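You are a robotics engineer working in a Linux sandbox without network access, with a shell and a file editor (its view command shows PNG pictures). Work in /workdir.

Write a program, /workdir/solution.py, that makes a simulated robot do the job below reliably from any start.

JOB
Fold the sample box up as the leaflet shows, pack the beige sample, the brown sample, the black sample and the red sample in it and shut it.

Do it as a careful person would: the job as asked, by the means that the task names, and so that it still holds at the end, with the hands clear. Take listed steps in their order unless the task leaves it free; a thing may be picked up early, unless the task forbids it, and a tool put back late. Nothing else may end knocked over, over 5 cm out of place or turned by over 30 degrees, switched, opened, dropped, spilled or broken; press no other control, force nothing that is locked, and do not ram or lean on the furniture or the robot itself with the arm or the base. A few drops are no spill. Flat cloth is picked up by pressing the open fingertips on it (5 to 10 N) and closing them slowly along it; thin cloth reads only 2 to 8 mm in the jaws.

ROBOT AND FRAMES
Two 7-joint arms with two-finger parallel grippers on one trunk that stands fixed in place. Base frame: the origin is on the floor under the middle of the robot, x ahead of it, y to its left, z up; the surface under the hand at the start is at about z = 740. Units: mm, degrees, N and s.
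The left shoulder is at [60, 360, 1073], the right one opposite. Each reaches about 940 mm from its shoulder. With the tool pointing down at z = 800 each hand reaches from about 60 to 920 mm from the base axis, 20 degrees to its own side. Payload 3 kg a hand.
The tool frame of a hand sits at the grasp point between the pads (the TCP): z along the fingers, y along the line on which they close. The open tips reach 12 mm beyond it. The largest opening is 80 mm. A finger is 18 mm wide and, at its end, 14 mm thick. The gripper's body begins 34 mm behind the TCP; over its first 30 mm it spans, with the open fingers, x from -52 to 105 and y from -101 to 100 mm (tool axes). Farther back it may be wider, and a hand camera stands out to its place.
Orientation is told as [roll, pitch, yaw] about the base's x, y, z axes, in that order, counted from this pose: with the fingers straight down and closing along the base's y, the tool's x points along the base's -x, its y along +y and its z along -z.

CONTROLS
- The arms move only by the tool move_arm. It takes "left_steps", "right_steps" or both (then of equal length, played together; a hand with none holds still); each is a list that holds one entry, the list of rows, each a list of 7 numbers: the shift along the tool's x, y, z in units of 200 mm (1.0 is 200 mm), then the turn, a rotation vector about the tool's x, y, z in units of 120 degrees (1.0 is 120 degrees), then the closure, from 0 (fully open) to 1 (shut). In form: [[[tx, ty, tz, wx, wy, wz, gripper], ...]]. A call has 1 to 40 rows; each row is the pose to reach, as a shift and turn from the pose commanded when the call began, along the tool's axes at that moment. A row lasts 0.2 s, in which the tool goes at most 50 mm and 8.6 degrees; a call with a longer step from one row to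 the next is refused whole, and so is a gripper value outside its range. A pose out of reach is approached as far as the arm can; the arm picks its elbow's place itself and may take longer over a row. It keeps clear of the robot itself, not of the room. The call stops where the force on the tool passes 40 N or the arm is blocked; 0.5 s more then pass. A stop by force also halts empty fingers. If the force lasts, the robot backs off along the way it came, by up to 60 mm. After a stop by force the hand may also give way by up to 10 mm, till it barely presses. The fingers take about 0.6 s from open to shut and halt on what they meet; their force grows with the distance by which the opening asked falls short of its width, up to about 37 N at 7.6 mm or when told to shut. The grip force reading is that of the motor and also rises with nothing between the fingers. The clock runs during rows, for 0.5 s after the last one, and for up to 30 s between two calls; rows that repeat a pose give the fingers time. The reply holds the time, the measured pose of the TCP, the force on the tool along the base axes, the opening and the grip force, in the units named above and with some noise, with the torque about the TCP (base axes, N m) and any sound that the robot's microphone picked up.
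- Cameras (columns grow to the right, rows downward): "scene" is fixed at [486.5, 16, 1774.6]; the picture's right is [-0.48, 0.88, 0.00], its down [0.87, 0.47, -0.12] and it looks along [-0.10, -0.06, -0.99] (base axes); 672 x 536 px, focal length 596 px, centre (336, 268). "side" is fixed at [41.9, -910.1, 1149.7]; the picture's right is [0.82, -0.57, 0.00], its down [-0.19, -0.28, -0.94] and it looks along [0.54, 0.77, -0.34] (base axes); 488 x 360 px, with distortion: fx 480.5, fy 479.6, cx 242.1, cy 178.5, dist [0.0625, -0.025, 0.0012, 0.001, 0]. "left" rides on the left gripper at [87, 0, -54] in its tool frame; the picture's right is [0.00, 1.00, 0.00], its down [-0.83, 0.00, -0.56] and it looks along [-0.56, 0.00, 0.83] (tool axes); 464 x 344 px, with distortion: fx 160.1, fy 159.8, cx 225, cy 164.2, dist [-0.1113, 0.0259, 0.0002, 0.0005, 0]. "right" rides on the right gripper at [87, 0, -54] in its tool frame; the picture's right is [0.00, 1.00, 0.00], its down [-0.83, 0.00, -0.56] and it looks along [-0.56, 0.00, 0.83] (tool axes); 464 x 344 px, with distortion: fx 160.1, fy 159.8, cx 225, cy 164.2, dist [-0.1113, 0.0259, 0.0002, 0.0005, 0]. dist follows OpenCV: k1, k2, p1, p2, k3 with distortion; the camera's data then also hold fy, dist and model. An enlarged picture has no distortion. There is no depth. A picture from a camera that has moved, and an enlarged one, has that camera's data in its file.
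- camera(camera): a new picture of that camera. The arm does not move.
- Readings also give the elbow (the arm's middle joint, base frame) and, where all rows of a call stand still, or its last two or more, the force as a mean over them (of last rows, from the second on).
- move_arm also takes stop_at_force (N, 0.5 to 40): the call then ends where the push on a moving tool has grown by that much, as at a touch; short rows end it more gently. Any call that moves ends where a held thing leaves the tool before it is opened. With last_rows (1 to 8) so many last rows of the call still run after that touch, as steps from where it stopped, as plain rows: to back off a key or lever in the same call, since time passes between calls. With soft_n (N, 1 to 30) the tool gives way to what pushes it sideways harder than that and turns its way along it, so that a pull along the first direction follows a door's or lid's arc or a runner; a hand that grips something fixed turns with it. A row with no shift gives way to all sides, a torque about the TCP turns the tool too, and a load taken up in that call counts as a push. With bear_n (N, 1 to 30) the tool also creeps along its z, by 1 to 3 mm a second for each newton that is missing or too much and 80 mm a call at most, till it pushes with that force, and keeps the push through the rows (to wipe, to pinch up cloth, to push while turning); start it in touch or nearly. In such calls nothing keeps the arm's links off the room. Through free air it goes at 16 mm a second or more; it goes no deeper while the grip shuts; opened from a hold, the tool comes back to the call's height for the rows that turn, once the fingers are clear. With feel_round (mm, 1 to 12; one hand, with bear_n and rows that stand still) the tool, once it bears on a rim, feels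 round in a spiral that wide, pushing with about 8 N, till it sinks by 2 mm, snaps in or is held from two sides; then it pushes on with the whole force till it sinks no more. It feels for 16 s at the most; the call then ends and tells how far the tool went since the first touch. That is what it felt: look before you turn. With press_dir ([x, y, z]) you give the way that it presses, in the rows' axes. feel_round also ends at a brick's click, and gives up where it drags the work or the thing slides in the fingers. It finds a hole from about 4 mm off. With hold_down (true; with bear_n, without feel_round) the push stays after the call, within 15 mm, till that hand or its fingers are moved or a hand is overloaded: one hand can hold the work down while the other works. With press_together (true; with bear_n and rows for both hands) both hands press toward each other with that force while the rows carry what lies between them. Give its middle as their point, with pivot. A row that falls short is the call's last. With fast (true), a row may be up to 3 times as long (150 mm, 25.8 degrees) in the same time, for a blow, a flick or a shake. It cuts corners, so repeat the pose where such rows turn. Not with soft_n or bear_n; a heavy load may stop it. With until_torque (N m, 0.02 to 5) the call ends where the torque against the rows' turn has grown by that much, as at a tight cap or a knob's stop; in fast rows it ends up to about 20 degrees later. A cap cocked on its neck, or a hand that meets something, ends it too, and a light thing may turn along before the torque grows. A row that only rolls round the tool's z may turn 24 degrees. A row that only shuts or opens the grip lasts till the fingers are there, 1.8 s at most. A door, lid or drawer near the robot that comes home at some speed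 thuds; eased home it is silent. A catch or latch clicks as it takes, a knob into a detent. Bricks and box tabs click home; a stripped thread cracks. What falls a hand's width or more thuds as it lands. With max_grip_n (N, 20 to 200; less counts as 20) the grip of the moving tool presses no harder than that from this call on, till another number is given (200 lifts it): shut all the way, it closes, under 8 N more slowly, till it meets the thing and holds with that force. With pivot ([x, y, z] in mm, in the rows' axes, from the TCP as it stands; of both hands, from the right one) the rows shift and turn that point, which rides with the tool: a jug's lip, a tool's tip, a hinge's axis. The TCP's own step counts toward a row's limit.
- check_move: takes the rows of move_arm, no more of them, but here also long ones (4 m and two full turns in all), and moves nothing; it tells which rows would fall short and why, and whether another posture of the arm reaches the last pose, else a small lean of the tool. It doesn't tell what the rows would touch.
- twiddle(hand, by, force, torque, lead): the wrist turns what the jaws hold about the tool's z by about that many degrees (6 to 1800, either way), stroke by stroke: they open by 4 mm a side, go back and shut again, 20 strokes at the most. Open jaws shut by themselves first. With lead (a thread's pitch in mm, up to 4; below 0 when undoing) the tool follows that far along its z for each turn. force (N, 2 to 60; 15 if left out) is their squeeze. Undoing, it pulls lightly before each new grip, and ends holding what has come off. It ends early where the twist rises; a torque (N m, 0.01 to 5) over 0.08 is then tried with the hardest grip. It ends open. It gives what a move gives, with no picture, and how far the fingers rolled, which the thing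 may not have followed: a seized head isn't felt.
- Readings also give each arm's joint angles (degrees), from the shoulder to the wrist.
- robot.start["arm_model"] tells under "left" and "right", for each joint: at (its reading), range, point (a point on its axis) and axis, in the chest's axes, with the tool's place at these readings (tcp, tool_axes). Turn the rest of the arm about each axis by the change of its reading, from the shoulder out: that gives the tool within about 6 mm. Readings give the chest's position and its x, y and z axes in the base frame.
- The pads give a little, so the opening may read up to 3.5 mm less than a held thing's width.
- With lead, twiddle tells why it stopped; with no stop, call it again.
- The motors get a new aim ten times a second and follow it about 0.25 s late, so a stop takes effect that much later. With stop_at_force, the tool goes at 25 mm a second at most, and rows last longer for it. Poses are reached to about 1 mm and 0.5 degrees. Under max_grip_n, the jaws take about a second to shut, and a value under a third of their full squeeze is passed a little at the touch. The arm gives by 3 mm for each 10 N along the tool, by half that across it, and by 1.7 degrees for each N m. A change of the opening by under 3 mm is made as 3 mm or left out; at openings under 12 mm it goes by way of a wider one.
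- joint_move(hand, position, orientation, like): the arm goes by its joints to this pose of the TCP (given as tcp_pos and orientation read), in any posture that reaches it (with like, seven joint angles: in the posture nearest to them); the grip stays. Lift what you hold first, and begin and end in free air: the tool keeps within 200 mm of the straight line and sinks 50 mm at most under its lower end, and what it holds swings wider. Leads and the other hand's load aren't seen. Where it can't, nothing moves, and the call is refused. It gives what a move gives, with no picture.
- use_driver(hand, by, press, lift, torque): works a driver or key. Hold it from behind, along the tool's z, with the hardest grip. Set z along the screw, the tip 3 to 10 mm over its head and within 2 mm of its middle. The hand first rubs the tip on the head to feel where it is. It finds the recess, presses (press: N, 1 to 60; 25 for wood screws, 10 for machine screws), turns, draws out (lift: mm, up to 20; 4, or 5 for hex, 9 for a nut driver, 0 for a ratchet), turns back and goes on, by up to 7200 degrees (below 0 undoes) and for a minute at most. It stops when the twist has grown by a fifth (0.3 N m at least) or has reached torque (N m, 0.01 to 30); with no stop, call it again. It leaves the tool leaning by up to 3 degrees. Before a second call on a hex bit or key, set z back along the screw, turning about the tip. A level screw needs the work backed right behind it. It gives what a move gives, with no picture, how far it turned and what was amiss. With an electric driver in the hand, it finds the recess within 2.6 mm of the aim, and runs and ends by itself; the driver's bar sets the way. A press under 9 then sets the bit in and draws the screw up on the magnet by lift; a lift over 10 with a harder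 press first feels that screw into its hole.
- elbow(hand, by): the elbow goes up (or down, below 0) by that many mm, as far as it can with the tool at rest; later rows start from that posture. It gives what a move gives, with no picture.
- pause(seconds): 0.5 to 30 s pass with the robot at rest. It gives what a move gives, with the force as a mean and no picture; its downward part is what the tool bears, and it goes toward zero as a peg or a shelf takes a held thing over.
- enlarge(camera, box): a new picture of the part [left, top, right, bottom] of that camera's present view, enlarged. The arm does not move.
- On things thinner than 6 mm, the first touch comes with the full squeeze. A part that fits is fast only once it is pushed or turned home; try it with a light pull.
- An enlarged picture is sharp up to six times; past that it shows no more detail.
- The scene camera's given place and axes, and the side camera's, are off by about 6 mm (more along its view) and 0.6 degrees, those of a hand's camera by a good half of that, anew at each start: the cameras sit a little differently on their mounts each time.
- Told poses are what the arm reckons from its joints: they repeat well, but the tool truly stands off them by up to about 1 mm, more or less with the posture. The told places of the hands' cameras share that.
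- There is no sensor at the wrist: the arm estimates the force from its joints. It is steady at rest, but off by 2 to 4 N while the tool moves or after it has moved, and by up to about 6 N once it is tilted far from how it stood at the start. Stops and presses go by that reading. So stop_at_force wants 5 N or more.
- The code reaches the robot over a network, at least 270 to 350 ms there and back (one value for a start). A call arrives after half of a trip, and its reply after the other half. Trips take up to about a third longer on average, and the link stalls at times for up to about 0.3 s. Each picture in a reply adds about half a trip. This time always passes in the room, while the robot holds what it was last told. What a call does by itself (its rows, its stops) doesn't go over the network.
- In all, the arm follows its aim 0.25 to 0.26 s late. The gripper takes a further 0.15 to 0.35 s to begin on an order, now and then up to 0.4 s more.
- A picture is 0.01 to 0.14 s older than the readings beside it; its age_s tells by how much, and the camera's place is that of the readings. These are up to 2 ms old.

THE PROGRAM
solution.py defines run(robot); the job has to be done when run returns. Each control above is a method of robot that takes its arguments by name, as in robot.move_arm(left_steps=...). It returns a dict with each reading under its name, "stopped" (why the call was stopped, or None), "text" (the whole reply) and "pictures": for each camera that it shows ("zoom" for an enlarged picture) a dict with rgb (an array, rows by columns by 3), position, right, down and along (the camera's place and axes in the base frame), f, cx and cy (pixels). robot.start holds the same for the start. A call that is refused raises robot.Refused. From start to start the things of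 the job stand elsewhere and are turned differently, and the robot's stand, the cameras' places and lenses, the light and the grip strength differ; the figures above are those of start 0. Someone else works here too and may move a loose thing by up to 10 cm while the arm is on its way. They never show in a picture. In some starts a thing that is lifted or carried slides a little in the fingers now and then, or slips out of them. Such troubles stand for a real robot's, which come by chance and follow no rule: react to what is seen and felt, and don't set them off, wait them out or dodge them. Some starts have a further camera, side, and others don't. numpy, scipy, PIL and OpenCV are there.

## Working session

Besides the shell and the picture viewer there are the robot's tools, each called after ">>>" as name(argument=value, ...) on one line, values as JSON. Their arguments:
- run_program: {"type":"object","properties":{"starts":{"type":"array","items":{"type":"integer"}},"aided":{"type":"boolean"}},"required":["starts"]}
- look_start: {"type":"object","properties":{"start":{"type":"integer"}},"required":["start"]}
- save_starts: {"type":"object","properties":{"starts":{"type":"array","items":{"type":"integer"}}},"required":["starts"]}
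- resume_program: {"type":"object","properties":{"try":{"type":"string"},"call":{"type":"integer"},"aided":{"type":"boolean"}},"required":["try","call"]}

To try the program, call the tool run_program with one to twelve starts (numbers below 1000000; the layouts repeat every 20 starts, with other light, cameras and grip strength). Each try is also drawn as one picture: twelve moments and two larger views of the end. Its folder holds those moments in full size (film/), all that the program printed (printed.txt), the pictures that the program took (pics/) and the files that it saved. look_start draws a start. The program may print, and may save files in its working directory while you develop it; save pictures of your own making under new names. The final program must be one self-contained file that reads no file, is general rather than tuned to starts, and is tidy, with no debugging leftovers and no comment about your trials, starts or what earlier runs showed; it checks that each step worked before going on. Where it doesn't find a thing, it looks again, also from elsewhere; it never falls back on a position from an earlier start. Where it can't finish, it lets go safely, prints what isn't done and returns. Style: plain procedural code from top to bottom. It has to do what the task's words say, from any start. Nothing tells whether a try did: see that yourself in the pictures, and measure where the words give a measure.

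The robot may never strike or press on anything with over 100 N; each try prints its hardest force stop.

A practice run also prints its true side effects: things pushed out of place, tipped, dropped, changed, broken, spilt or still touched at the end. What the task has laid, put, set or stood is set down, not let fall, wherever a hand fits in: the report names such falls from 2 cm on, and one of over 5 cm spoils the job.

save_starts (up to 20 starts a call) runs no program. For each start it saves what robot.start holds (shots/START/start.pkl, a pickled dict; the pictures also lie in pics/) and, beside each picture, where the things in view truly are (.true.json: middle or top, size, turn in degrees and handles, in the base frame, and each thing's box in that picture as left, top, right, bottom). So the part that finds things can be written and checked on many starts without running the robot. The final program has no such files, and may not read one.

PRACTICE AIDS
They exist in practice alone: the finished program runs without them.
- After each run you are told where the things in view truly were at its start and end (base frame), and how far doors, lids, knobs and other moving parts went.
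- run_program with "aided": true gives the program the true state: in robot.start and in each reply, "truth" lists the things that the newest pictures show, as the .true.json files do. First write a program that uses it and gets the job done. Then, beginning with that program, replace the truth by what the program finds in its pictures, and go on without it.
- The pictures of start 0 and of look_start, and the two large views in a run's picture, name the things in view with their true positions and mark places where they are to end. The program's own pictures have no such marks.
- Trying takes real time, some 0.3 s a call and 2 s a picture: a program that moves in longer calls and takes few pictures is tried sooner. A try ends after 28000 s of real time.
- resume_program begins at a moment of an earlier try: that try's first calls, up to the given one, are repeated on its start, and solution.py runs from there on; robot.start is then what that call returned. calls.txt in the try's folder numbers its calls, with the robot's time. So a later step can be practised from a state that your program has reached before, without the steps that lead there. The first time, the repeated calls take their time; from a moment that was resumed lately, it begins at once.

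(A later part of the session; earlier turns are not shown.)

```bash
cd /workdir; ls; ls dev; wc -l dev/p*.py; cat dev/p0_head.py dev/p1_motion.py
```

```text
__pycache__
dev
pics
runs
shots
solution.py
start0
build.sh
chk.py
dry.py
e1.py
e2.py
e3.py
e4_shut.py
e5.py
e6.py
e7.py
hook.py
kin.py
lib.py
lockstat.py
mk.sh
model.py
off.py
ov.py
p0_head.py
p1_motion.py
p2_vision.py
p2b_things.py
p3_job.py
pol.py
res.sh
st1.py
sum.sh
swings.py
tops.py
view.py
   98 dev/p0_head.py
  195 dev/p1_motion.py
  252 dev/p2_vision.py
  135 dev/p2b_things.py
  690 dev/p3_job.py
   24 dev/pol.py
 1394 total
"""Fold the sample box, pack the four samples in it and shut it.

Places on the box are given in its own frame: the origin lies on the table under the middle of its
floor, Y points to the front wall (the robot's left) and X away from the robot.  Lengths are in mm,
angles in degrees.  A hand's pose is (TCP position, tool axes, opening) in the base frame.
"""
from types import SimpleNamespace

import cv2
import numpy as np
from scipy.optimize import least_squares, linear_sum_assignment
from scipy.spatial.transform import Rotation

HANDS = ("left", "right")
COLOURS = ("beige", "brown", "black", "red")
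TABLE = 740.0
UP = np.array([0.0, 0.0, 1.0])
FINGERS_DOWN = np.diag([-1.0, 1.0, -1.0])
SHOULDER = {"left": np.array([60.0, 360.0]), "right": np.array([60.0, -360.0])}
SAMPLE = (66.0, 45.0, 18.0)
CARD = 2.6
TRAY = (-86.6, -80.0), (86.6, 78.0)
HOLD_FORCE = 28.0
GRIP_HEIGHT = 4.0
WORK_X, WORK_Y = 520.0, -20.0
BASE = (0.0, 0.0, 0.0)

# The panels of the blank, parents first: parent, a point on the hinge, the way the panel points
# from its hinge, and its outline.  A name ending in + or - is the far or the near one of a pair.
PANELS = {}
for name, parent, hinge, way, half in (
        ("floor", None, (0, 0), (0, 1), [(86.6, -81.6), (86.6, 81.6)]),
        ("front wall", "floor", (0, 81.6), (0, 1), [(88.2, 81.6), (88.2, 128.5)]),
        ("wall top", "front wall", (0, 128.5), (0, 1), [(84, 128.5), (84, 135.3)]),
        ("inner wall", "wall top", (0, 135.3), (0, 1), [(83.5, 135.3), (80.3, 180.4)]),
        ("back wall", "floor", (0, -81.6), (0, -1), [(86.2, -128.6), (86.2, -81.6)]),
        ("lid", "back wall", (0, -128.6), (0, -1), [(81.8, -281.7), (81.8, -128.6)]),
        ("flap", "lid", (0, -281.7), (0, -1), [(65.3, -319.8), (77, -281.7)])):
    PANELS[name] = (parent, hinge, way, half + [(-x, y) for x, y in half[::-1]])
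for sign, end in ((1, "+"), (-1, "-")):
    for name, parent, hinge, way, outline in (
            ("side", "floor", (86.6, 0), (1, 0), [(86.6, -78.2), (133.4, -78.2), (133.4, 78.2), (86.6, 78.2)]),
            ("back ear", "side" + end, (0, -78.2), (0, -1),
             [(89.7, -132), (121, -132), (131.3, -112.5), (131.3, -78.2), (89.7, -78.2)]),
            ("front ear", "side" + end, (0, 78.2), (0, 1),
             [(89.7, 78.2), (131.3, 78.2), (131.3, 118), (121, 137.8), (89.7, 137.8)]),
            ("tab", "inner wall", (0, 180.4), (0, 1), [(30, 180.4), (64, 180.4), (62, 183.6), (32, 183.6)]),
            ("wing", "lid", (81.8, 0), (1, 0),
             [(81.8, -275), (120.3, -258.5), (120.3, -176.5), (112.5, -160.5), (103, -146.5), (93, -137.5),
              (81.8, -134)])):
        PANELS[name + end] = (parent, (sign * hinge[0], hinge[1]), (sign * way[0], way[1]),
                              [(sign * x, y) for x, y in outline][::sign])

# What the program knows at the moment; run() fills it in.
S = SimpleNamespace()


class Hitch(Exception):
    """A step went wrong; it may be tried again."""


class Lost(Hitch):
    """The box is not where it was looked for."""


class GiveUp(Exception):
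    """A step failed and could not be put right."""


def sin(degrees):
    return np.sin(np.radians(degrees))


def cos(degrees):
    return np.cos(np.radians(degrees))


def turn(axis, degrees):
    return Rotation.from_rotvec(np.radians(degrees) * np.asarray(axis, float)).as_matrix()


def wrap(degrees, lowest=-180.0, span=360.0):
    return (degrees - lowest) % span + lowest


def place(points, frame):
    """Points of a frame (x, y, yaw) that lies on the table, in the base frame."""
    return np.asarray(points, float) @ turn(UP, frame[2]).T + [frame[0], frame[1], TABLE]


def within(points, frame):
    """Points of the base frame, in a frame (x, y, yaw) that lies on the table."""
    return (np.asarray(points, float) - [frame[0], frame[1], TABLE]) @ turn(UP, frame[2])


def grid(xs, ys, z=0.0):
    x, y = np.meshgrid(xs, ys, indexing="ij")
    return np.stack([x, y, np.full(x.shape, float(z))], -1)


# ---------------------------------------------------------------- moving the hands

def lean(yaw, to_front=0.0, to_far=0.0):
    """A hand that points down, turned by yaw (at 0 it closes along Y, its camera toward -X), with its
    wrist leaning toward +Y and toward +X."""
    return turn([1, 0, 0], -to_front) @ turn([0, 1, 0], to_far) @ turn(UP, yaw)


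def at(tip, attitude, opening=0.0, frame=None):
    """The pose that has the middle of the fingertips at a point of the box's frame, or of another."""
    frame = S.box if frame is None else frame
    axes = turn(UP, frame[2]) @ attitude @ FINGERS_DOWN
    return place(tip, frame) - 12 * axes[:, 2], axes, opening


def measured(hand, reading=None):
    reading = reading or S.reading
    axes = Rotation.from_euler("xyz", reading[hand + "_orientation"], degrees=True).as_matrix() @ FINGERS_DOWN
    return np.array(reading[hand + "_tcp_pos"], float), axes, reading[hand + "_gripper_width"]


def tip_of(hand):
    position, axes, _ = measured(hand)
    return within(position + 12 * axes[:, 2], S.box)


def width(hand):
    return S.reading[hand + "_gripper_width"]


def force(hand):
    return np.array(S.reading[hand + "_ft_force"], float)


def aim_where_it_is(hand):
    S.aim[hand] = (*measured(hand)[:2], S.aim[hand][2])


def shifted(hand, by=(0, 0, 0), opening=None):
    position, axes, now = S.aim[hand]
    return position + by, axes, now if opening is None else opening


def raised(hand, height, opening=None):
    """The hand's pose, lifted till its tips are at least that high."""
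    return shifted(hand, UP * max(0.0, TABLE + height + 12 - S.aim[hand][0][2]), opening)


def turn_between(a, b):
    return Rotation.from_matrix(a[1].T @ b[1]).as_rotvec(degrees=True)


def play(ways, step=45.0, rest=0, may_stop=False, **options):
    """Takes each named hand through its poses, in rows of at most step mm, and keeps it at the last one
    for rest rows.  Returns why the robot stopped, if it did; a stop that wasn't asked for is a hitch."""
    ways = {hand: [S.aim[hand], *(way if isinstance(way, list) else [way])] for hand, way in ways.items()}
    rows = {hand: [] for hand in ways}
    for leg in range(1, max(map(len, ways.values()))):
        ends = {hand: (way[min(leg, len(way)) - 1], way[min(leg, len(way) - 1)]) for hand, way in ways.items()}
        count = int(np.ceil(max(max(np.linalg.norm(b[0] - a[0]) / step, np.linalg.norm(turn_between(a, b)) / 8, 1)
                                for a, b in ends.values())))
        for hand, (a, b) in ends.items():
            rows[hand] += [(a[0] + (b[0] - a[0]) * share, a[1] @ turn(turn_between(a, b), share),
                            a[2] + (b[2] - a[2]) * share) for share in np.arange(1, count + 1) / count]
    for hand in ways:
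        rows[hand] += rows[hand][-1:] * rest
        S.holds.pop(hand, None)
    for first in range(0, len(rows[hand]), 40):
        steps = {hand + "_steps": [[[*map(float, (row[0] - S.aim[hand][0]) @ S.aim[hand][1] / 200),
                                     *map(float, turn_between(S.aim[hand], row) / 120),
                                     float(np.clip(1 - row[2] / 80, 0, 1))] for row in rows[hand][first:first + 40]]]
                 for hand in ways}
        S.reading = S.robot.move_arm(**steps, **options)
        stopped = S.reading["stopped"]
        S.clicks += S.reading["text"].count("click")
        for hand in ways:
            S.aim[hand] = rows[hand][first:first + 40][-1]
            if "out of reach" in S.reading["text"] and np.linalg.norm(measured(hand)[0] - S.aim[hand][0]) > 12:
                stopped = stopped or f"the {hand} hand does not reach"
            if stopped or "bear_n" in options:
                aim_where_it_is(hand)
        if stopped:
            break
    if stopped and "passed its limit" in stopped:
        for hand in HANDS:
            aim_where_it_is(hand)
        for hand, spot in list(S.holds.items()):
            press_down(hand, spot)
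    if stopped and not may_stop:
        raise Hitch(stopped)
    return stopped


def move(hand, way, step=45.0, **options):
    return play({hand: way}, step, **options)


def move_both(left, right, step=45.0, **options):
    return play({"left": left, "right": right}, step, **options)


def feel(hand, way, step, newtons):
    """A move that ends at a touch; tells whether it did."""
    return bool(move(hand, way, step, may_stop=True, stop_at_force=newtons))


def push_through(hand, poses, step, rest):
    """Reaches one pose after the other, going on where snapping card has stopped the robot."""
    for pose in poses:
        if all(move(hand, pose, step, rest=rest, may_stop=True) for _ in range(3)):
            raise Hitch("the hand is blocked")


def settle(hand, way, step=45.0):
    """A move that ends at rest in free air, where the reading can correct the aim."""
    move(hand, way, step, rest=2)
    aim_where_it_is(hand)


def wait(seconds):
    S.reading = S.robot.pause(seconds=seconds)


def set_opening(hand, opening):
    move(hand, shifted(hand, opening=opening))


def swing(hand, pose, flare=100, droop=35):
    """Goes to a pose in free air by the joints, into a posture with the upper arm flared outward and
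    drooping by about these angles, or straight there if the robot finds no such way."""
    position, axes, opening = pose
    mirror = -1 if hand == "left" else 1
    out = position[:2] - SHOULDER[hand]
    bearing = mirror * np.degrees(np.arctan2(out[1], out[0]))
    yaw = wrap(mirror * np.degrees(np.arctan2(-axes[1, 0], -axes[0, 0])), -110)
    for flare in (flare, flare - 40, flare - 80):
        posture = [bearing - 0.7 * flare, droop, flare, 120, -0.7 * flare, droop, bearing - yaw + 0.6 * flare]
        try:
            S.reading = S.robot.joint_move(
                hand=hand, position=[float(v) for v in position], like=[float(v) for v in posture],
                orientation=Rotation.from_matrix(axes @ FINGERS_DOWN).as_euler("xyz", degrees=True).tolist())
            break
        except S.robot.Refused:
            continue
    else:
        move(hand, pose, rest=2)
    aim_where_it_is(hand)
    if S.reading["stopped"]:
        raise Hitch(S.reading["stopped"])
    if abs(opening - S.aim[hand][2]) > 1:
        set_opening(hand, opening)


def press_down(hand, spot, ease=(0, 0, 0)):
    """Bears on the card and keeps that push while the other hand works."""
    down = (-UP @ S.aim[hand][1]).tolist()
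    move(hand, shifted(hand, ease), rest=3, bear_n=HOLD_FORCE, hold_down=True, press_dir=down)
    S.holds[hand] = spot


def withdraw(hand):
    """Takes a hand off the work and to its waiting place on its own side."""
    if 2 < width(hand) < 25 and S.aim[hand][2] < 1:
        set_opening(hand, 34)
    height = 230 if "lid" in S.springy else 130
    if tip_of(hand)[2] < height - 30:
        move(hand, shifted(hand, -40 * S.aim[hand][1][:, 2]), rest=1, may_stop=True)
        aim_where_it_is(hand)
    position, axes, opening = raised(hand, height)
    waiting = np.array([np.clip(S.box[0], 470, 560), 270 if hand == "left" else -420, position[2]])
    if np.linalg.norm(waiting - S.aim[hand][0]) > 15:
        move(hand, [(position, axes, opening), (waiting, axes, opening)], may_stop=True)
        aim_where_it_is(hand)


def withdraw_both():
    """The hand that holds the card goes last; that is the left one, unless the right one presses on it."""
    for hand in HANDS if "right" in S.holds else HANDS[::-1]:
        withdraw(hand)


def attempt(what, step, *arguments, tries=3):
    """Runs a step till it works, clearing the hands after each hitch."""
    for _ in range(tries):
        try:
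            return step(*arguments)
        except Hitch as hitch:
            print(f"{what}: {hitch}")
            withdraw_both()
            if isinstance(hitch, Lost):
                locate_from_above()
                withdraw("left")
    raise GiveUp(f"could not {what}")
```

```bash
cd /workdir; cat dev/p3_job.py
```

```text
# ---------------------------------------------------------------- getting ready

def survey():
    """Finds the blank and the table from high up, with both hands' cameras."""
    views = []
    for x, tilt in ((620, 0), (470, 20)):
        move_both(at([x, 200, 335], lean(0, 0, tilt), 80, BASE), at([x, -200, 335], lean(0, 0, tilt), 80, BASE), rest=2)
        views += [look(hand) for hand in HANDS]
    S.tint = {hand: table_tint([view for view in views if view.hand == hand]) for hand in HANDS}
    fits = [fit_box([view], search_box(view, (520, -150, 0), 300, np.arange(-60, 61, 3))) for view in views]
    fit = max(fits, key=lambda fit: fit.hits)
    if fit.hits < 60:
        raise Hitch("the blank was not seen")
    S.box = fit.frame
    map_table(views)
    return views


def calibrate_cameras():
    """Looks at the blank with the hands turned several ways, which shows how the cameras sit."""
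    x, y = np.clip(S.box[0], 450, 640), np.clip(S.box[1], -230, -60)
    views = []
    for yaw, left_yaw in ((90, -90), (180, 0)):
        swing("right", at([x, y - 110, 200], lean(yaw), 80, BASE))
        swing("left", at([x, y + 210, 200], lean(left_yaw), 80, BASE))
        views += [look(hand) for hand in HANDS]
    start = fit_box(views[-1:], search_box(views[-1], S.box, 130, S.box[2] + np.arange(-39, 40, 3)))
    fit = fit_box(views, start.frame, cameras=HANDS, reaches=(12, 7, 4, 2, 2))
    if fit.share < 0.7:
        S.camera_error = {hand: np.zeros(6) for hand in HANDS}
        raise Hitch("the views of the blank do not agree")
    S.box = fit.frame


def look_for_samples(wanted, views=()):
    """Looks from one place after another till the wanted samples are seen."""
    missing = set(wanted) - (see_samples(views, (570, 110), 400, 2) if views else set())
    for x, y, yaw in ((580, 200, 0), (480, 160, -180), (580, 260, -90), (680, 120, 0), (560, -40, 0), (440, 0, -180)):
        if not missing:
            return
        move("left", raised("left", 290))
        swing("left", at([x, y, 290], lean(yaw), 80, BASE))
        missing -= see_samples([look("left")], (x, y), 330, 2)
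    if missing:
        raise GiveUp(f"could not find the {' and '.join(sorted(missing))} sample")


def work_place():
    """The box's place for folding: square, between the arms, on the table and clear of the leaflet."""
    hands_reach = [(232, -90, 0), (232, -20, 0), (215, -270, 0), (215, -200, 0), (195, 130, 0), (140, 190, 0)]
    chosen = None
    for x in range(350, 670, 5):
        frame = np.array([x, np.interp(x, (360, 410), (0, WORK_Y)), 0.0])
        if chosen is not None and room(S.to_leaflet, place(hands_reach, frame)).min() < 4:
            break
        chosen = frame
        if x >= WORK_X and room(S.to_edge, frame) > 170 or x >= 600 and room(S.to_edge, frame) > 115:
            break
    return chosen


def rectangle_gap(points, frame, low, high):
    """How far points of the base frame lie outside a rectangle that is given in another frame."""
    local = within(points, frame)[..., :2]
    beyond = np.maximum(np.subtract(low, local), local - high)
    return np.linalg.norm(np.maximum(beyond, 0), axis=-1) + np.minimum(beyond.max(-1), 0)


def out_of_the_way(points):
    """By how much samples at these points keep clear of the blank's way, the folding and the leaflet."""
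    gaps = [rectangle_gap(points, S.box + share * (S.work - S.box), (-140, -325), (140, 190)) - 55
            for share in np.linspace(0, 1, 9)]
    gaps += [rectangle_gap(points, S.work, (-180, -360), (180, 240)) - 45, room(S.to_leaflet, points) - 120,
             740 - np.linalg.norm(points[..., :2] - SHOULDER["left"], axis=-1)]
    return np.min(gaps, axis=0)


def best_grip(colour, lengthwise_only):
    """The grip on a sample that leaves the hand most room: (frame, lean, opening, sample's width, room)."""
    x, y, yaw = S.samples[colour]
    half = np.array(SAMPLE[:2]) / 2
    out = np.array([x, y]) - SHOULDER["left"]
    grips = []
    for quarter in (90, 270) if lengthwise_only else (0, 90, 180, 270):
        frame = np.array([x, y, wrap(yaw + quarter, -225)])
        span = SAMPLE[0] if quarter % 180 else SAMPLE[1]
        opening = min(80, span + 20)
        outward = out @ [cos(frame[2]), sin(frame[2])] / np.linalg.norm(out)
        tilt = 0.0
        if np.linalg.norm(out) > 760:
            tilt = -18.0 if outward > 0 else 30.0
        fingers = place([(u, s * (opening / 2 + v), 0) for u in (-10, 0, 10) for v in (0, 7, 15)
                         for s in (1, -1)], frame)
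        body = place([(u + tilt, v, 0) for u, v in ((-106, 0), (55, 0), (-32, -103), (32, -103), (-32, 103), (32, 103))],
                     frame)
        gaps = [rectangle_gap(fingers, other, -half, half).min() for name, other in S.samples.items() if name != colour]
        gaps += [room(S.to_leaflet, body).min() - 5, 785 - np.linalg.norm(out) + 207 * abs(sin(tilt) * outward), 15]
        if S.bends["front wall"]:
            gaps.append(np.abs(rectangle_gap(fingers, S.box, *TRAY)).min() - 4)
        grips.append((min(gaps) - abs(frame[2] + 45) / 40, (frame, tilt, opening, span, min(gaps))))
    return max(grips, key=lambda grip: grip[0])[1]


def take(colour, lengthwise_only):
    """Picks a sample up with the left hand and returns the grip, or None if it can't be taken squarely by its ends
    when that is asked."""
    travel = 120 if room(S.to_leaflet, S.samples[colour]) > 170 else 290
    for count in range(6):
        frame, tilt, opening, span, gap = best_grip(colour, lengthwise_only)
        if lengthwise_only and (gap < 2 or tilt):
            return None
        if count == 0 or abs(frame[2] - last[2]) > 30:
            move("left", raised("left", travel))
            swing("left", at([0, 0, travel], lean(0, 0, tilt), opening, frame))
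        last = frame
        settle("left", at([0, 0, 40 if count else 90], lean(0, 0, tilt), opening, frame))
        before = S.samples[colour]
        if colour not in see_samples([look("left")], frame[:2], 160, 1):
            look_for_samples([colour])
        elif count and np.linalg.norm(S.samples[colour][:2] - before[:2]) < 4:
            break
    frame, tilt, opening, span, gap = best_grip(colour, lengthwise_only)
    if abs(frame[2] - last[2]) > 30:
        raise Hitch(f"the {colour} sample lies otherwise than it did")
    low = GRIP_HEIGHT + 9 * abs(sin(tilt))
    move("left", at([0, 0, 30], lean(0, 0, tilt), opening, frame))
    if not lower(at([0, 0, low], lean(0, 0, tilt), opening, frame)):
        raise Hitch(f"the fingers came down on something at the {colour} sample")
    set_opening("left", 0)
    if abs(width("left") - span + 1) > 4:
        set_opening("left", 80)
        raise Hitch(f"the {colour} sample is not between the fingers")
    return frame, tilt, opening, span


def lower(pose):
    """Lowers the left hand till it touches something; tells whether it came within 3 mm of the pose."""
    for _ in range(4):
        before = measured("left")[0][2]
        if not feel("left", pose, 5, 7) or measured("left")[0][2] - pose[0][2] < 3:
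            return True
        if before - measured("left")[0][2] < 1:
            break
    return False


def check_hold(colour, span):
    """If the sample is lost, the fingers open and that is a hitch."""
    if abs(width("left") - span + 1) > 5:
        set_opening("left", 80)
        S.samples[colour][:2] = S.aim["left"][0][:2]
        raise Hitch("the sample slipped out of the fingers")


def carry(colour, way, span):
    """Carries the held sample along a way."""
    stopped = move("left", way, 25, rest=1, may_stop=True)
    check_hold(colour, span)
    if stopped:
        move("left", [raised("left", 75), (way[-1][0] + 45 * UP, *way[-1][1:]), way[-1]], 25, rest=1, may_stop=True)
        check_hold(colour, span)


def at_the_tray(frame):
    """Whether a sample there has to be lifted over the walls to get away."""
    return S.bends["front wall"] and rectangle_gap([*frame[:2], TABLE], S.box, *TRAY) < 45


def put_aside(colour, grip):
    """Sets the held sample down on the nearest free spot that is out of the way."""
    frame, tilt, opening, span = grip
    spots = grid(np.arange(300, 820, 10), np.arange(100, 480, 10), TABLE).reshape(-1, 3)
    margins = [out_of_the_way(spots), room(S.to_edge, spots) - 55,
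               np.linalg.norm(spots[:, :2] - SHOULDER["left"], axis=1) - 380]
    margins += [np.linalg.norm(spots[:, :2] - other[:2], axis=1) - 100 for name, other in S.samples.items()
                if name != colour]
    value = np.minimum(np.min(margins, axis=0), 10) - np.linalg.norm(spots[:, :2] - frame[:2], axis=1) / 50
    spot = np.array([*spots[value.argmax(), :2], frame[2]])
    low = GRIP_HEIGHT + 9 * abs(sin(tilt))
    height = low + (70 if at_the_tray(S.aim["left"][0]) else 25)
    carry(colour, [raised("left", height), at([0, 0, height], lean(0, 0, tilt), 0, spot)], span)
    lower(at([0, 0, low - 1], lean(0, 0, tilt), 0, spot))
    set_opening("left", opening)
    S.samples[colour] = np.array([*spot[:2], S.samples[colour][2]])
    move("left", raised("left", 60))


def park(colour):
    put_aside(colour, take(colour, False))


def clear_the_way():
    """Parks the samples that lie in the way, those first that the fingers have most room at."""
    for _ in range(8):
        in_the_way = [colour for colour, frame in S.samples.items() if out_of_the_way(np.array([*frame[:2], TABLE])) < -8]
        if not in_the_way:
            return
        colour = max(in_the_way, key=lambda colour: min(best_grip(colour, False)[4], 8) + S.samples[colour][1] / 100)
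        attempt(f"move the {colour} sample aside", park, colour)


def slide_blank():
    """Slides the blank to the work place under a fingertip of each hand."""
    def pads(frame, height):
        poses = {}
        for hand, y, outward in (("left", 40, 12), ("right", -220, -12)):
            far = np.linalg.norm(place([0, y, 0], start)[:2] - SHOULDER[hand]) > 690
            poses[hand] = at([0, y, height], turn(UP, -frame[2]) @ lean(0, outward, -15 if far else 15), 0, frame)
        return poses

    start = S.box
    move_both(raised("left", 110), raised("right", 110))
    for hand in ("right", "left"):
        swing(hand, pads(start, 110)[hand])
    for _ in range(8):
        locate("right")
        off = S.work - S.box
        if abs(off[0]) < 6 and abs(off[1]) < 10 and abs(off[2]) < 2:
            return
        start = S.box
        play(pads(start, 14), rest=1)
        play(pads(start, 3.5), 4)
        count = int((np.linalg.norm(off[:2]) + 3.5 * abs(off[2])) / 12) + 2
        frames = [start + off * share for share in np.arange(1, count + 1) / count]
        play({hand: [pads(frame, 3.5)[hand] for frame in frames] for hand in HANDS}, rest=1, may_stop=True, bear_n=12)
        S.box = min(frames, key=lambda frame: sum(np.linalg.norm(pose[0] - S.aim[hand][0])
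                                                  for hand, pose in pads(frame, 3.5).items()))
        move_both(raised("left", 110), raised("right", 110), rest=1)
        for hand in HANDS:
            aim_where_it_is(hand)
    raise Hitch("the blank does not follow the fingers")


# ---------------------------------------------------------------- folding

# Where a hand holds the card down, the Y and height from which it looks beforehand, and from where the
# other hand, which works, looks at the card.
ON_FRONT = SimpleNamespace(hand="left", point=(0, 95), attitude=lean(0, 0, 10), opening=80, lookout=(95, 130),
                           worker="right", viewpoint=((0, -200, 150), lean(90)))
ON_BACK = SimpleNamespace(hand="right", point=(0, -100), attitude=lean(180, 0, -10), opening=80, lookout=(-100, 130),
                          worker="left", viewpoint=((0, 115, 130), lean(-90)))
ON_LID_END = SimpleNamespace(hand="right", point=(20, -268), attitude=lean(90, -17), opening=0, lookout=(-268, 80),
                             worker="left", viewpoint=((0, -110, 150), lean(-90, 8)))
ON_LID = SimpleNamespace(hand="left", point=(0, -165), attitude=lean(-90, 15), opening=0, lookout=(60, 130),
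                         worker="right", viewpoint=((40, -280, 140), lean(90, -8)))


def hold_down(spot):
    """Has one hand press on the flat card, unless it does so already."""
    def fingers(height):
        return at([*spot.point, height], spot.attitude, spot.opening)

    hand = spot.hand
    if S.holds.get(hand) is spot:
        return
    withdraw_both()
    swing(hand, at([spot.point[0], *spot.lookout], spot.attitude, spot.opening))
    locate(hand)
    settle(hand, [fingers(spot.lookout[1] - 30), fingers(9.5)])
    before = force(hand)
    move(hand, fingers(4 - 0.3 * HOLD_FORCE), 3, may_stop=True)
    press_down(hand, spot)
    sideways = (force(hand) - before) * [1, 1, 0]
    if np.linalg.norm(sideways) > 3:
        press_down(hand, spot, 0.3 * sideways)


def inspect(spot, opening=0):
    """With the card held down at a spot, the other hand looks where the box is; returns the view."""
    hold_down(spot)
    pose = at(*spot.viewpoint, opening)
    if np.linalg.norm(pose[0] - S.aim[spot.worker][0]) > 15:
        swing(spot.worker, pose)
    view = locate(spot.worker)
    if np.linalg.norm(tip_of(spot.hand)[:2] - spot.point) > 9:
        raise Hitch("the card has moved under the holding hand")
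    return view


def touch_table(hand, pose_at):
    """The height at which the fingertips meet the table, felt for along pose_at(height); beyond the
    table's edge, the height at which they would."""
    settle(hand, [pose_at(height) for height in (70, 10, 4)])
    for _ in range(3):
        if not feel(hand, pose_at(-2.5), 0.7, 5):
            break
        touch = (measured(hand)[0] - pose_at(0)[0])[2]
        if touch < 2:
            return touch
    return 1.2


def crease(spot, name, along, attitude, top, seconds, rest, attitude_over=None):
    """Folds a panel with the back of the closed fingers: lifts it by its edge, gets under it, bends it
    over to top and waits there, so that it springs back to about rest."""
    _, hinge, way, outline = PANELS[name]
    way = np.array([*way, 0.0])
    root = np.array([*hinge, 0.0]) + along * (1 - np.abs(way) - UP)
    depth = max((np.array([*corner, 0.0]) - root) @ way for corner in outline)
    attitude_over = attitude if attitude_over is None else attitude_over

    def finger(out, height, attitude=attitude):
        back = attitude[:, 1] * np.sign(attitude[:, 1] @ way)
        return at(root + out * way + height * UP + 14 * back, attitude)

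    def arc(radius, angles, attitude=attitude):
        return [finger(radius * cos(angle), radius * sin(angle) + table, attitude) for angle in angles]

    hand = spot.worker
    inspect(spot)
    swing(hand, finger(depth + 7, 100))
    unloaded = force(hand)
    table = touch_table(hand, lambda height: finger(depth + 7, height))
    S.springy |= {name} | {child for child, panel in PANELS.items() if panel[0] == name}
    S.bends[name] = rest
    move(hand, [finger(depth + out, table + 0.3) for out in (7, 0, -3, -6)]
< truncated lines 319-349 >
..., 13, 6, 80))
    set_opening(hand, 46)
    S.bends[name] = 84.0
    move(hand, [pad(36 * sin(angle) - 5, 36 * cos(angle) + 10, 13, 6) for angle in (-10, 5, 20, 35, 50)]
               + [pad(32, 24, 17, 3), pad(43, 10, 22)], 8)
    move(hand, [pad(10 + 36 * sin(angle), 10 + 36 * cos(angle), 22) for angle in np.linspace(105, 155, 4)], 10, rest=6)
    move(hand, [pad(44, 0, 22), pad(44, 8, 100)], 15)
    if still_out(inspect(spot, 46), name):
        raise Hitch("the ear still stands out")


def straighten_sides():
    """Nudges both sides upright, so that the ears lie low enough for the front wall to roll over them."""
    inspect(ON_BACK, 36)
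    for across in (-1, 1):
        move("left", [at([across * 94, 52, height], lean(-90, 8), 36) for height in (90, 33)])
        move("left", at([across * 70, 52, 33], lean(-90, 8), 36), 6, rest=2)
        move("left", [at([across * 84, 52, height], lean(-90, 8), 36) for height in (33, 90)], 15)


def finger_edge(y, height, tilt, opening, x, to_far, back=0):
    """The left hand across the front wall, with the tip of its rear finger at y and height: the pad's
    corner, or with back=14 the back's."""
    reach = back + opening / 2
    return at([x, y + reach * cos(tilt), height - reach * sin(tilt)], lean(0, tilt, to_far), opening)


def front_lies_flat():
    return still_out(look("left"), "inner wall", "wall top", "front wall")


def raise_front_wall():
    """Lifts the front strip by its edge, hooks the front finger behind it and stands the wall up."""
    hinge, depth = 81.6, 102.2

    def finger(out, height):
        return finger_edge(hinge + out, height, 0, 0, 45, 6, back=14)

    def hook(out, height, x=45, to_far=0):
        return at([x, hinge + out - 40 * cos(20), height + table + 40 * sin(20)], lean(0, 20, to_far), 80)

    table = touch_table("left", lambda height: finger(depth + 7, height))
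    move("left", [finger(depth + out, table + 0.3) for out in (7, 0, -3, -6)]
         + [finger((depth - 7 - angle / 4) * cos(angle), (depth - 7 - angle / 4) * sin(angle) + table)
            for angle in (6, 12, 20, 28, 36)], 8, rest=5)
    move("left", [finger(depth + 10, 60), hook(depth + 8, 60), hook(depth + 8, 6)], 20, rest=1)
    move("left", [hook(96, 7), hook(82, 18), hook(66, 42), hook(42, 62, 52, 5), hook(14, 68, 58, 10),
                  hook(0, 70, 58, 10)], 8, rest=15)
    move("left", [hook(45, 66, 58, 10), hook(75, 66, 58, 10), hook(75, 130, 58, 10)], 15)
    settle("left", at([45, 170, 130], lean(0, 0, 6), 80))
    if front_lies_flat():
        raise Hitch("the front wall still lies flat")


def roll_front_wall():
    """Stands the front wall up and curls the strip over it, till the inner wall hangs between the fingers.
    A strip that is curled already is straddled instead."""
    if S.bends["inner wall"]:
        move("left", [finger_edge(y, z, 38, 80, 58, 10) for y, z in ((66, 130), (66, 64))], 20, rest=1)
        move("left", [finger_edge(23, 79, 38, 80, 58, 10), finger_edge(51, 57, 38, 44, 58, 10)], 6, rest=1)
    else:
        move("left", [finger_edge(y, z, 25, 70, 58, 10, 14) for y, z in ((150, 125), (150, 70), (118, 78))], 20, rest=1)
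        move("left", [finger_edge(y, z, 25, 70, 58, 10, 14) for y, z in ((90, 84), (68, 78), (53, 64))]
             + [finger_edge(48, 53, 25, 70, 58, 10)], 8, rest=1)
    push_through("left", [finger_edge(48, 53, 25, 44, 58, 10), finger_edge(43, 40, 12, 44, 58, 10),
                          finger_edge(42, 25, 0, 44, 58, 10)], 5, 1)
    S.bends["inner wall"] = 65.0
    push_through("left", [finger_edge(50, 16, 0, 34, 52, 5), finger_edge(54, 10, 0, 30, 52, 5)], 3, 1)


def press_tabs_home():
    """Pinches the inner wall against the front wall, which brings the tabs over their slots, and rocks the hand
    if they stick on the floor; then the fingers only guide the walls, while the hand's body presses on their top."""
    def astride(y, height, opening, tilt=0):
        return at([52, y, height], lean(0, tilt, 5), opening)

    for y in (78.3, 79.5, 77, 78.3):
        move("left", astride(76, 10, 0), 3, rest=8, may_stop=True)
        aim_where_it_is("left")
        move("left", shifted("left", opening=0), rest=3, may_stop=True)
        if width("left") > 12.5:
            move("left", astride(76, 12, 0, 10), 1, rest=8, may_stop=True)
            move("left", astride(76, 10, 0), 1, rest=3, may_stop=True)
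        if not 6 < width("left") < 12.5:
            raise Hitch(f"the front wall is {width('left'):.0f} mm thick between the fingers")
        S.box[:2] = place([0, tip_of("left")[1] - 78.3, 0], S.box)[:2]
        move("left", astride(78.3, tip_of("left")[2] - 4, 0), 2, may_stop=True)
        move("left", shifted("left", opening=9), rest=4, may_stop=True)
        move("left", astride(y, tip_of("left")[2] - 11.5, 9), 1.5, rest=3, may_stop=True)
        if S.clicks < 2:
            move("left", astride(78.3, 5, 16), 4, rest=3, may_stop=True)
        if S.clicks >= 2:
            return
    raise Hitch("the tabs were not heard to click")


def lock_front_wall():
    """Rolls the inner wall over the ears and pushes its tabs home."""
    hold_down(ON_BACK)
    swing("left", at([45, 170, 130], lean(0, 0, 6)))
    S.springy |= {"front wall", "wall top", "inner wall", "tab+", "tab-"}
    S.bends.update({"front wall": 50.0, "wall top": 30.0})
    if not S.bends["inner wall"] and front_lies_flat():
        raise_front_wall()
    roll_front_wall()
    try:
        press_tabs_home()
    finally:
        move("left", shifted("left", UP * 5, width("left") + 24), 2, rest=3, may_stop=True)
    move("left", raised("left", 75))
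    S.springy = {"back ear+", "back ear-"}
    S.bends.update({"front wall": 89.5, "wall top": 84.0, "inner wall": 95.0, "side+": 89.5, "side-": 89.5,
                    "front ear+": 90.0, "front ear-": 90.0})


def fold_near_wing():
    crease(ON_LID_END, "wing-", -216, lean(-90, 8), 156, 6, 90)


def fold_far_wing():
    crease(ON_LID, "wing+", -240, lean(90, -8), 156, 6, 90)


def fold_flap():
    """The flap is folded less far, so that it will spring against the inner wall and keep the lid shut."""
    crease(ON_LID, "flap", 50, lean(180, 0, 5), 134, 4, 76, lean(180, -10, 5))


def raise_back_wall():
    """Tips the tray on its back by the front wall and sets it down again.  The table bends the back wall,
    which then stays up at a slant with the lid."""
    def astride(angle, opening=0, above=0):
        hinge = np.array([0, -81.6, CARD / 2])
        tip = [10, 78.3, 9 + 0.35 * to_far + above]
        return at(hinge + turn([1, 0, 0], angle) @ (tip - hinge), lean(0, -angle, to_far), opening)

    to_far = np.interp(S.box[0], (400, 600), (18, 0))
    withdraw_both()
    swing("right", astride(0, 40, 140), flare=0)
    locate("right")
    settle("right", [astride(0, 40, 60), astride(0, 40)], 25)
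    set_opening("right", 0)
    if not 6 < width("right") < 12.5:
        raise Hitch("the front wall is not between the fingers")
    S.springy |= {"back wall", "lid", "flap", "wing+", "wing-"}
    S.bends["back wall"] = 44.0
    arc = [astride(angle) for angle in range(6, 91, 6)]
    move("right", arc, 20, rest=1, may_stop=True)
    wait(6)
    reached = np.argmin([np.linalg.norm(pose[0] - S.aim["right"][0]) for pose in arc])
    move("right", arc[reached::-1], 20, may_stop=True)
    feel("right", astride(0), 4, 8)
    set_opening("right", 40)
    move("right", raised("right", 70))
    withdraw("right")
    swing("left", at([0, 40, 170], lean(-90), 80))
    S.bends["back wall"] = likeliest_bend(locate("left"), "back wall", np.arange(0.0, 91, 3))
    if S.bends["back wall"] < 18:
        raise Hitch("the lid has sunk back")


# ---------------------------------------------------------------- packing and shutting

# Where each sample goes in the tray, with the hand's yaw: three side by side and one across behind them.
SLOTS = {"beige": (-53, 8, 0), "brown": (0, 8, 0), "black": (53, 8, 0), "red": (0, -53, -90)}


def set_in_slot(colour, grip):
    """Carries the held sample low over the table, lifts it over the front wall and sets it down in its slot."""
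    frame, _, _, span = grip
    x, y, yaw = SLOTS[colour]
    if at_the_tray(frame):
        way = [raised("left", 70)]
    else:
        start = within([*frame[:2], TABLE], S.box)
        way = [raised("left", 30), at([start[0], max(start[1], 150), 30], lean(frame[2] - S.box[2])),
               at([0, 160, 30], lean(0)), at([0, 145, 70], lean(0))]
    carry(colour, way + [at([0, 8, 70], lean(0))], span)
    locate("left")
    for nudge in ((0, 0), (0, -3), (0, 3), (3, 0), (-3, 0)):
        carry(colour, [at([x + nudge[0], y + nudge[1], 66], lean(yaw))], span)
        aim_where_it_is("left")
        lower(at([x + nudge[0], y + nudge[1], CARD + GRIP_HEIGHT - 1], lean(yaw)))
        if tip_of("left")[2] < CARD + GRIP_HEIGHT + 7:
            break
    else:
        raise Hitch("the sample finds no room in the box")
    check_hold(colour, span)
    S.samples[colour] = np.array([*place(tip_of("left"), S.box)[:2], S.box[2] + yaw + 90])
    set_opening("left", 73)
    S.packed.append(colour)
    move("left", raised("left", 110))


def pack(colour):
    """Takes a sample by its ends and packs it; after a hitch, a sample that is still held is set down."""
    grip = take(colour, True)
    if grip is None:
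        park(colour)
        grip = take(colour, True)
    if grip is None:
        raise Hitch("there is no room to take the sample by its ends")
    try:
        set_in_slot(colour, grip)
    except Hitch:
        if S.aim["left"][2] < 1:
            move("left", raised("left", 75))
            put_aside(colour, grip)
        raise


def on_lid(wall, lid, radius):
    """Y and height of a point on the outside of the lid, with the back wall and the lid bent by these angles."""
    both = wall + lid
    return (-81.6 - 47 * cos(wall) - radius * cos(both) - CARD / 2 * sin(both),
            CARD / 2 + 47 * sin(wall) + radius * sin(both) - CARD / 2 * cos(both))


def from_behind(y, height, tilt):
    """The right hand's closed fingers, leaning back, with the front corner of their tips at y and height."""
    return at([0, y - 9 * cos(tilt), height - 9 * sin(tilt)], lean(90, -tilt))


def from_front(y, height, tilt):
    """The left hand's closed fingers, leaning forward, with the rear corner of their tips at y and height."""
    return at([0, y + 9 * cos(tilt), height - 9 * sin(tilt)], lean(-90, tilt))


def behind_lid(steps):
    return [from_behind(*on_lid(wall, lid, radius), tilt) for wall, lid, radius, tilt in steps]


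def stand_back_wall():
    """The right fingertips push the lid upright by its end, then go down behind it and push by its hinge:
    there the wall has to follow."""
    move("right", raised("right", 280))
    swing("right", from_behind(-370, 280, 40))
    settle("right", [from_behind(y, z, 40) for y, z in ((-330, 140), (-300, 62), (-280, 62))], 30)
    move("right", behind_lid([(36, 4, 130, 40), (50, 15, 125, 40), (62, 18, 125, 40), (72, 22, 125, 40)])
         + [from_behind(-96, 112, 40), from_behind(-118, 54, 40)], 12)
    move("right", [from_behind(y, height, 40) for y, height in ((-105, 59), (-93, 64), (-76, 67))], 6, rest=1)


def shut_lid():
    """The right hand swings the lid over; the left steadies the tray, then tucks the flap inside."""
    swing("left", at([0, 60, 190], lean(-90)))
    locate("left")
    settle("left", [from_front(75, 95, 35), from_front(75, 62, 35)])
    move("left", from_front(75, 49, 35), 2, rest=1)
    stand_back_wall()
    move("right", behind_lid([(89, 35, 35, 35), (89, 48, 50, 30), (89, 58, 65, 25), (89, 63, 72, 25)]), 8, rest=1)
    move("left", [from_front(88, 62, 35), from_front(105, 80, 25)], 10)
    move("right", behind_lid([(89, 68, 76, 25)]), 8, rest=1)
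    move("left", [from_front(y, z, 25) for y, z in ((90, 82), (75, 80), (66, 76))], 6, rest=1)
    move_both([from_front(y, z, 25) for y, z in ((67, 66), (68, 58), (71, 58))],
              behind_lid([(89, 73, 78, 25), (89, 79, 80, 25), (89, 84, 81, 25)]), 4, rest=1)
    move("left", [from_front(88, 62, 25), from_front(150, 90, 25)], 10)
    feel("right", behind_lid([(90, 87, 82, 20), (90, 97, 84, 15)]), 4, 25)
    pressed = tip_of("right")[2]
    wait(8)
    move("right", raised("right", 80), 15)
    settle("right", at([0, -60, 200], lean(90)))
    S.bends.update({"back wall": 88.0, "lid": 92.0, "flap": 88.0})
    wait(5)
    settle("left", at([0, 170, 130], lean(-90)))
    S.bends["lid"] = likeliest_bend(locate("left"), "lid", np.arange(30.0, 97, 2))
    if pressed > 54 or S.bends["lid"] < 85:
        raise Hitch("the lid is not down")


# ---------------------------------------------------------------- the job

def get_ready():
    views = attempt("find the blank", survey)
    attempt("measure the blank", calibrate_cameras)
    map_table(views)
    look_for_samples(COLOURS, views)
    S.work = work_place()
    swing("right", at([480, -400, 200], lean(0), 0, BASE))
    clear_the_way()
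    attempt("slide the blank to its place", slide_blank)


def fold_sides():
    for end in "+-":
        attempt("fold a side up", fold_side, end)


def fold_ears():
    for hand, name in (("right", "back ear-"), ("right", "back ear+"), ("left", "front ear+"), ("left", "front ear-")):
        attempt(f"fold a {name[:-1]} in", fold_ear, hand, name)


def fold_front():
    attempt("straighten the sides", straighten_sides)
    attempt("lock the front wall", lock_front_wall, tries=5)


def fold_lid():
    attempt("fold the near wing", fold_near_wing)
    attempt("fold the far wing", fold_far_wing)
    attempt("fold the flap", fold_flap)


def fold_back():
    attempt("raise the back wall", raise_back_wall)


def pack_samples():
    for colour in COLOURS:
        attempt(f"pack the {colour} sample", pack, colour, tries=5)


def shut():
    attempt("shut the lid", shut_lid)


STEPS = [("laying the blank out", get_ready), ("folding the sides", fold_sides), ("folding the ears", fold_ears),
         ("locking the front wall", fold_front), ("folding the wings and the flap", fold_lid),
         ("raising the back wall", fold_back), ("packing the samples", pack_samples), ("shutting the lid", shut)]


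def begin(robot):
    S.robot, S.reading = robot, robot.start
    S.aim = {hand: measured(hand) for hand in HANDS}
    S.camera_error = {hand: np.zeros(6) for hand in HANDS}
    S.box, S.to_edge = np.array([500.0, 0.0, 0.0]), np.ones(MAP.shape[:2])
    S.bends, S.springy = dict.fromkeys(PANELS, 0.0), set()
    S.holds, S.samples, S.packed, S.clicks = {}, {}, [], 0


def run(robot):
    begin(robot)
    for index, (_, step) in enumerate(STEPS):
        try:
            step()
        except (GiveUp, Hitch, robot.Refused) as trouble:
            print(f"Stopped: {trouble}.  Not done: {', '.join(name for name, _ in STEPS[index:])}.")
            break
    else:
        print("The box is folded, packed and shut.")
    withdraw_both()
```

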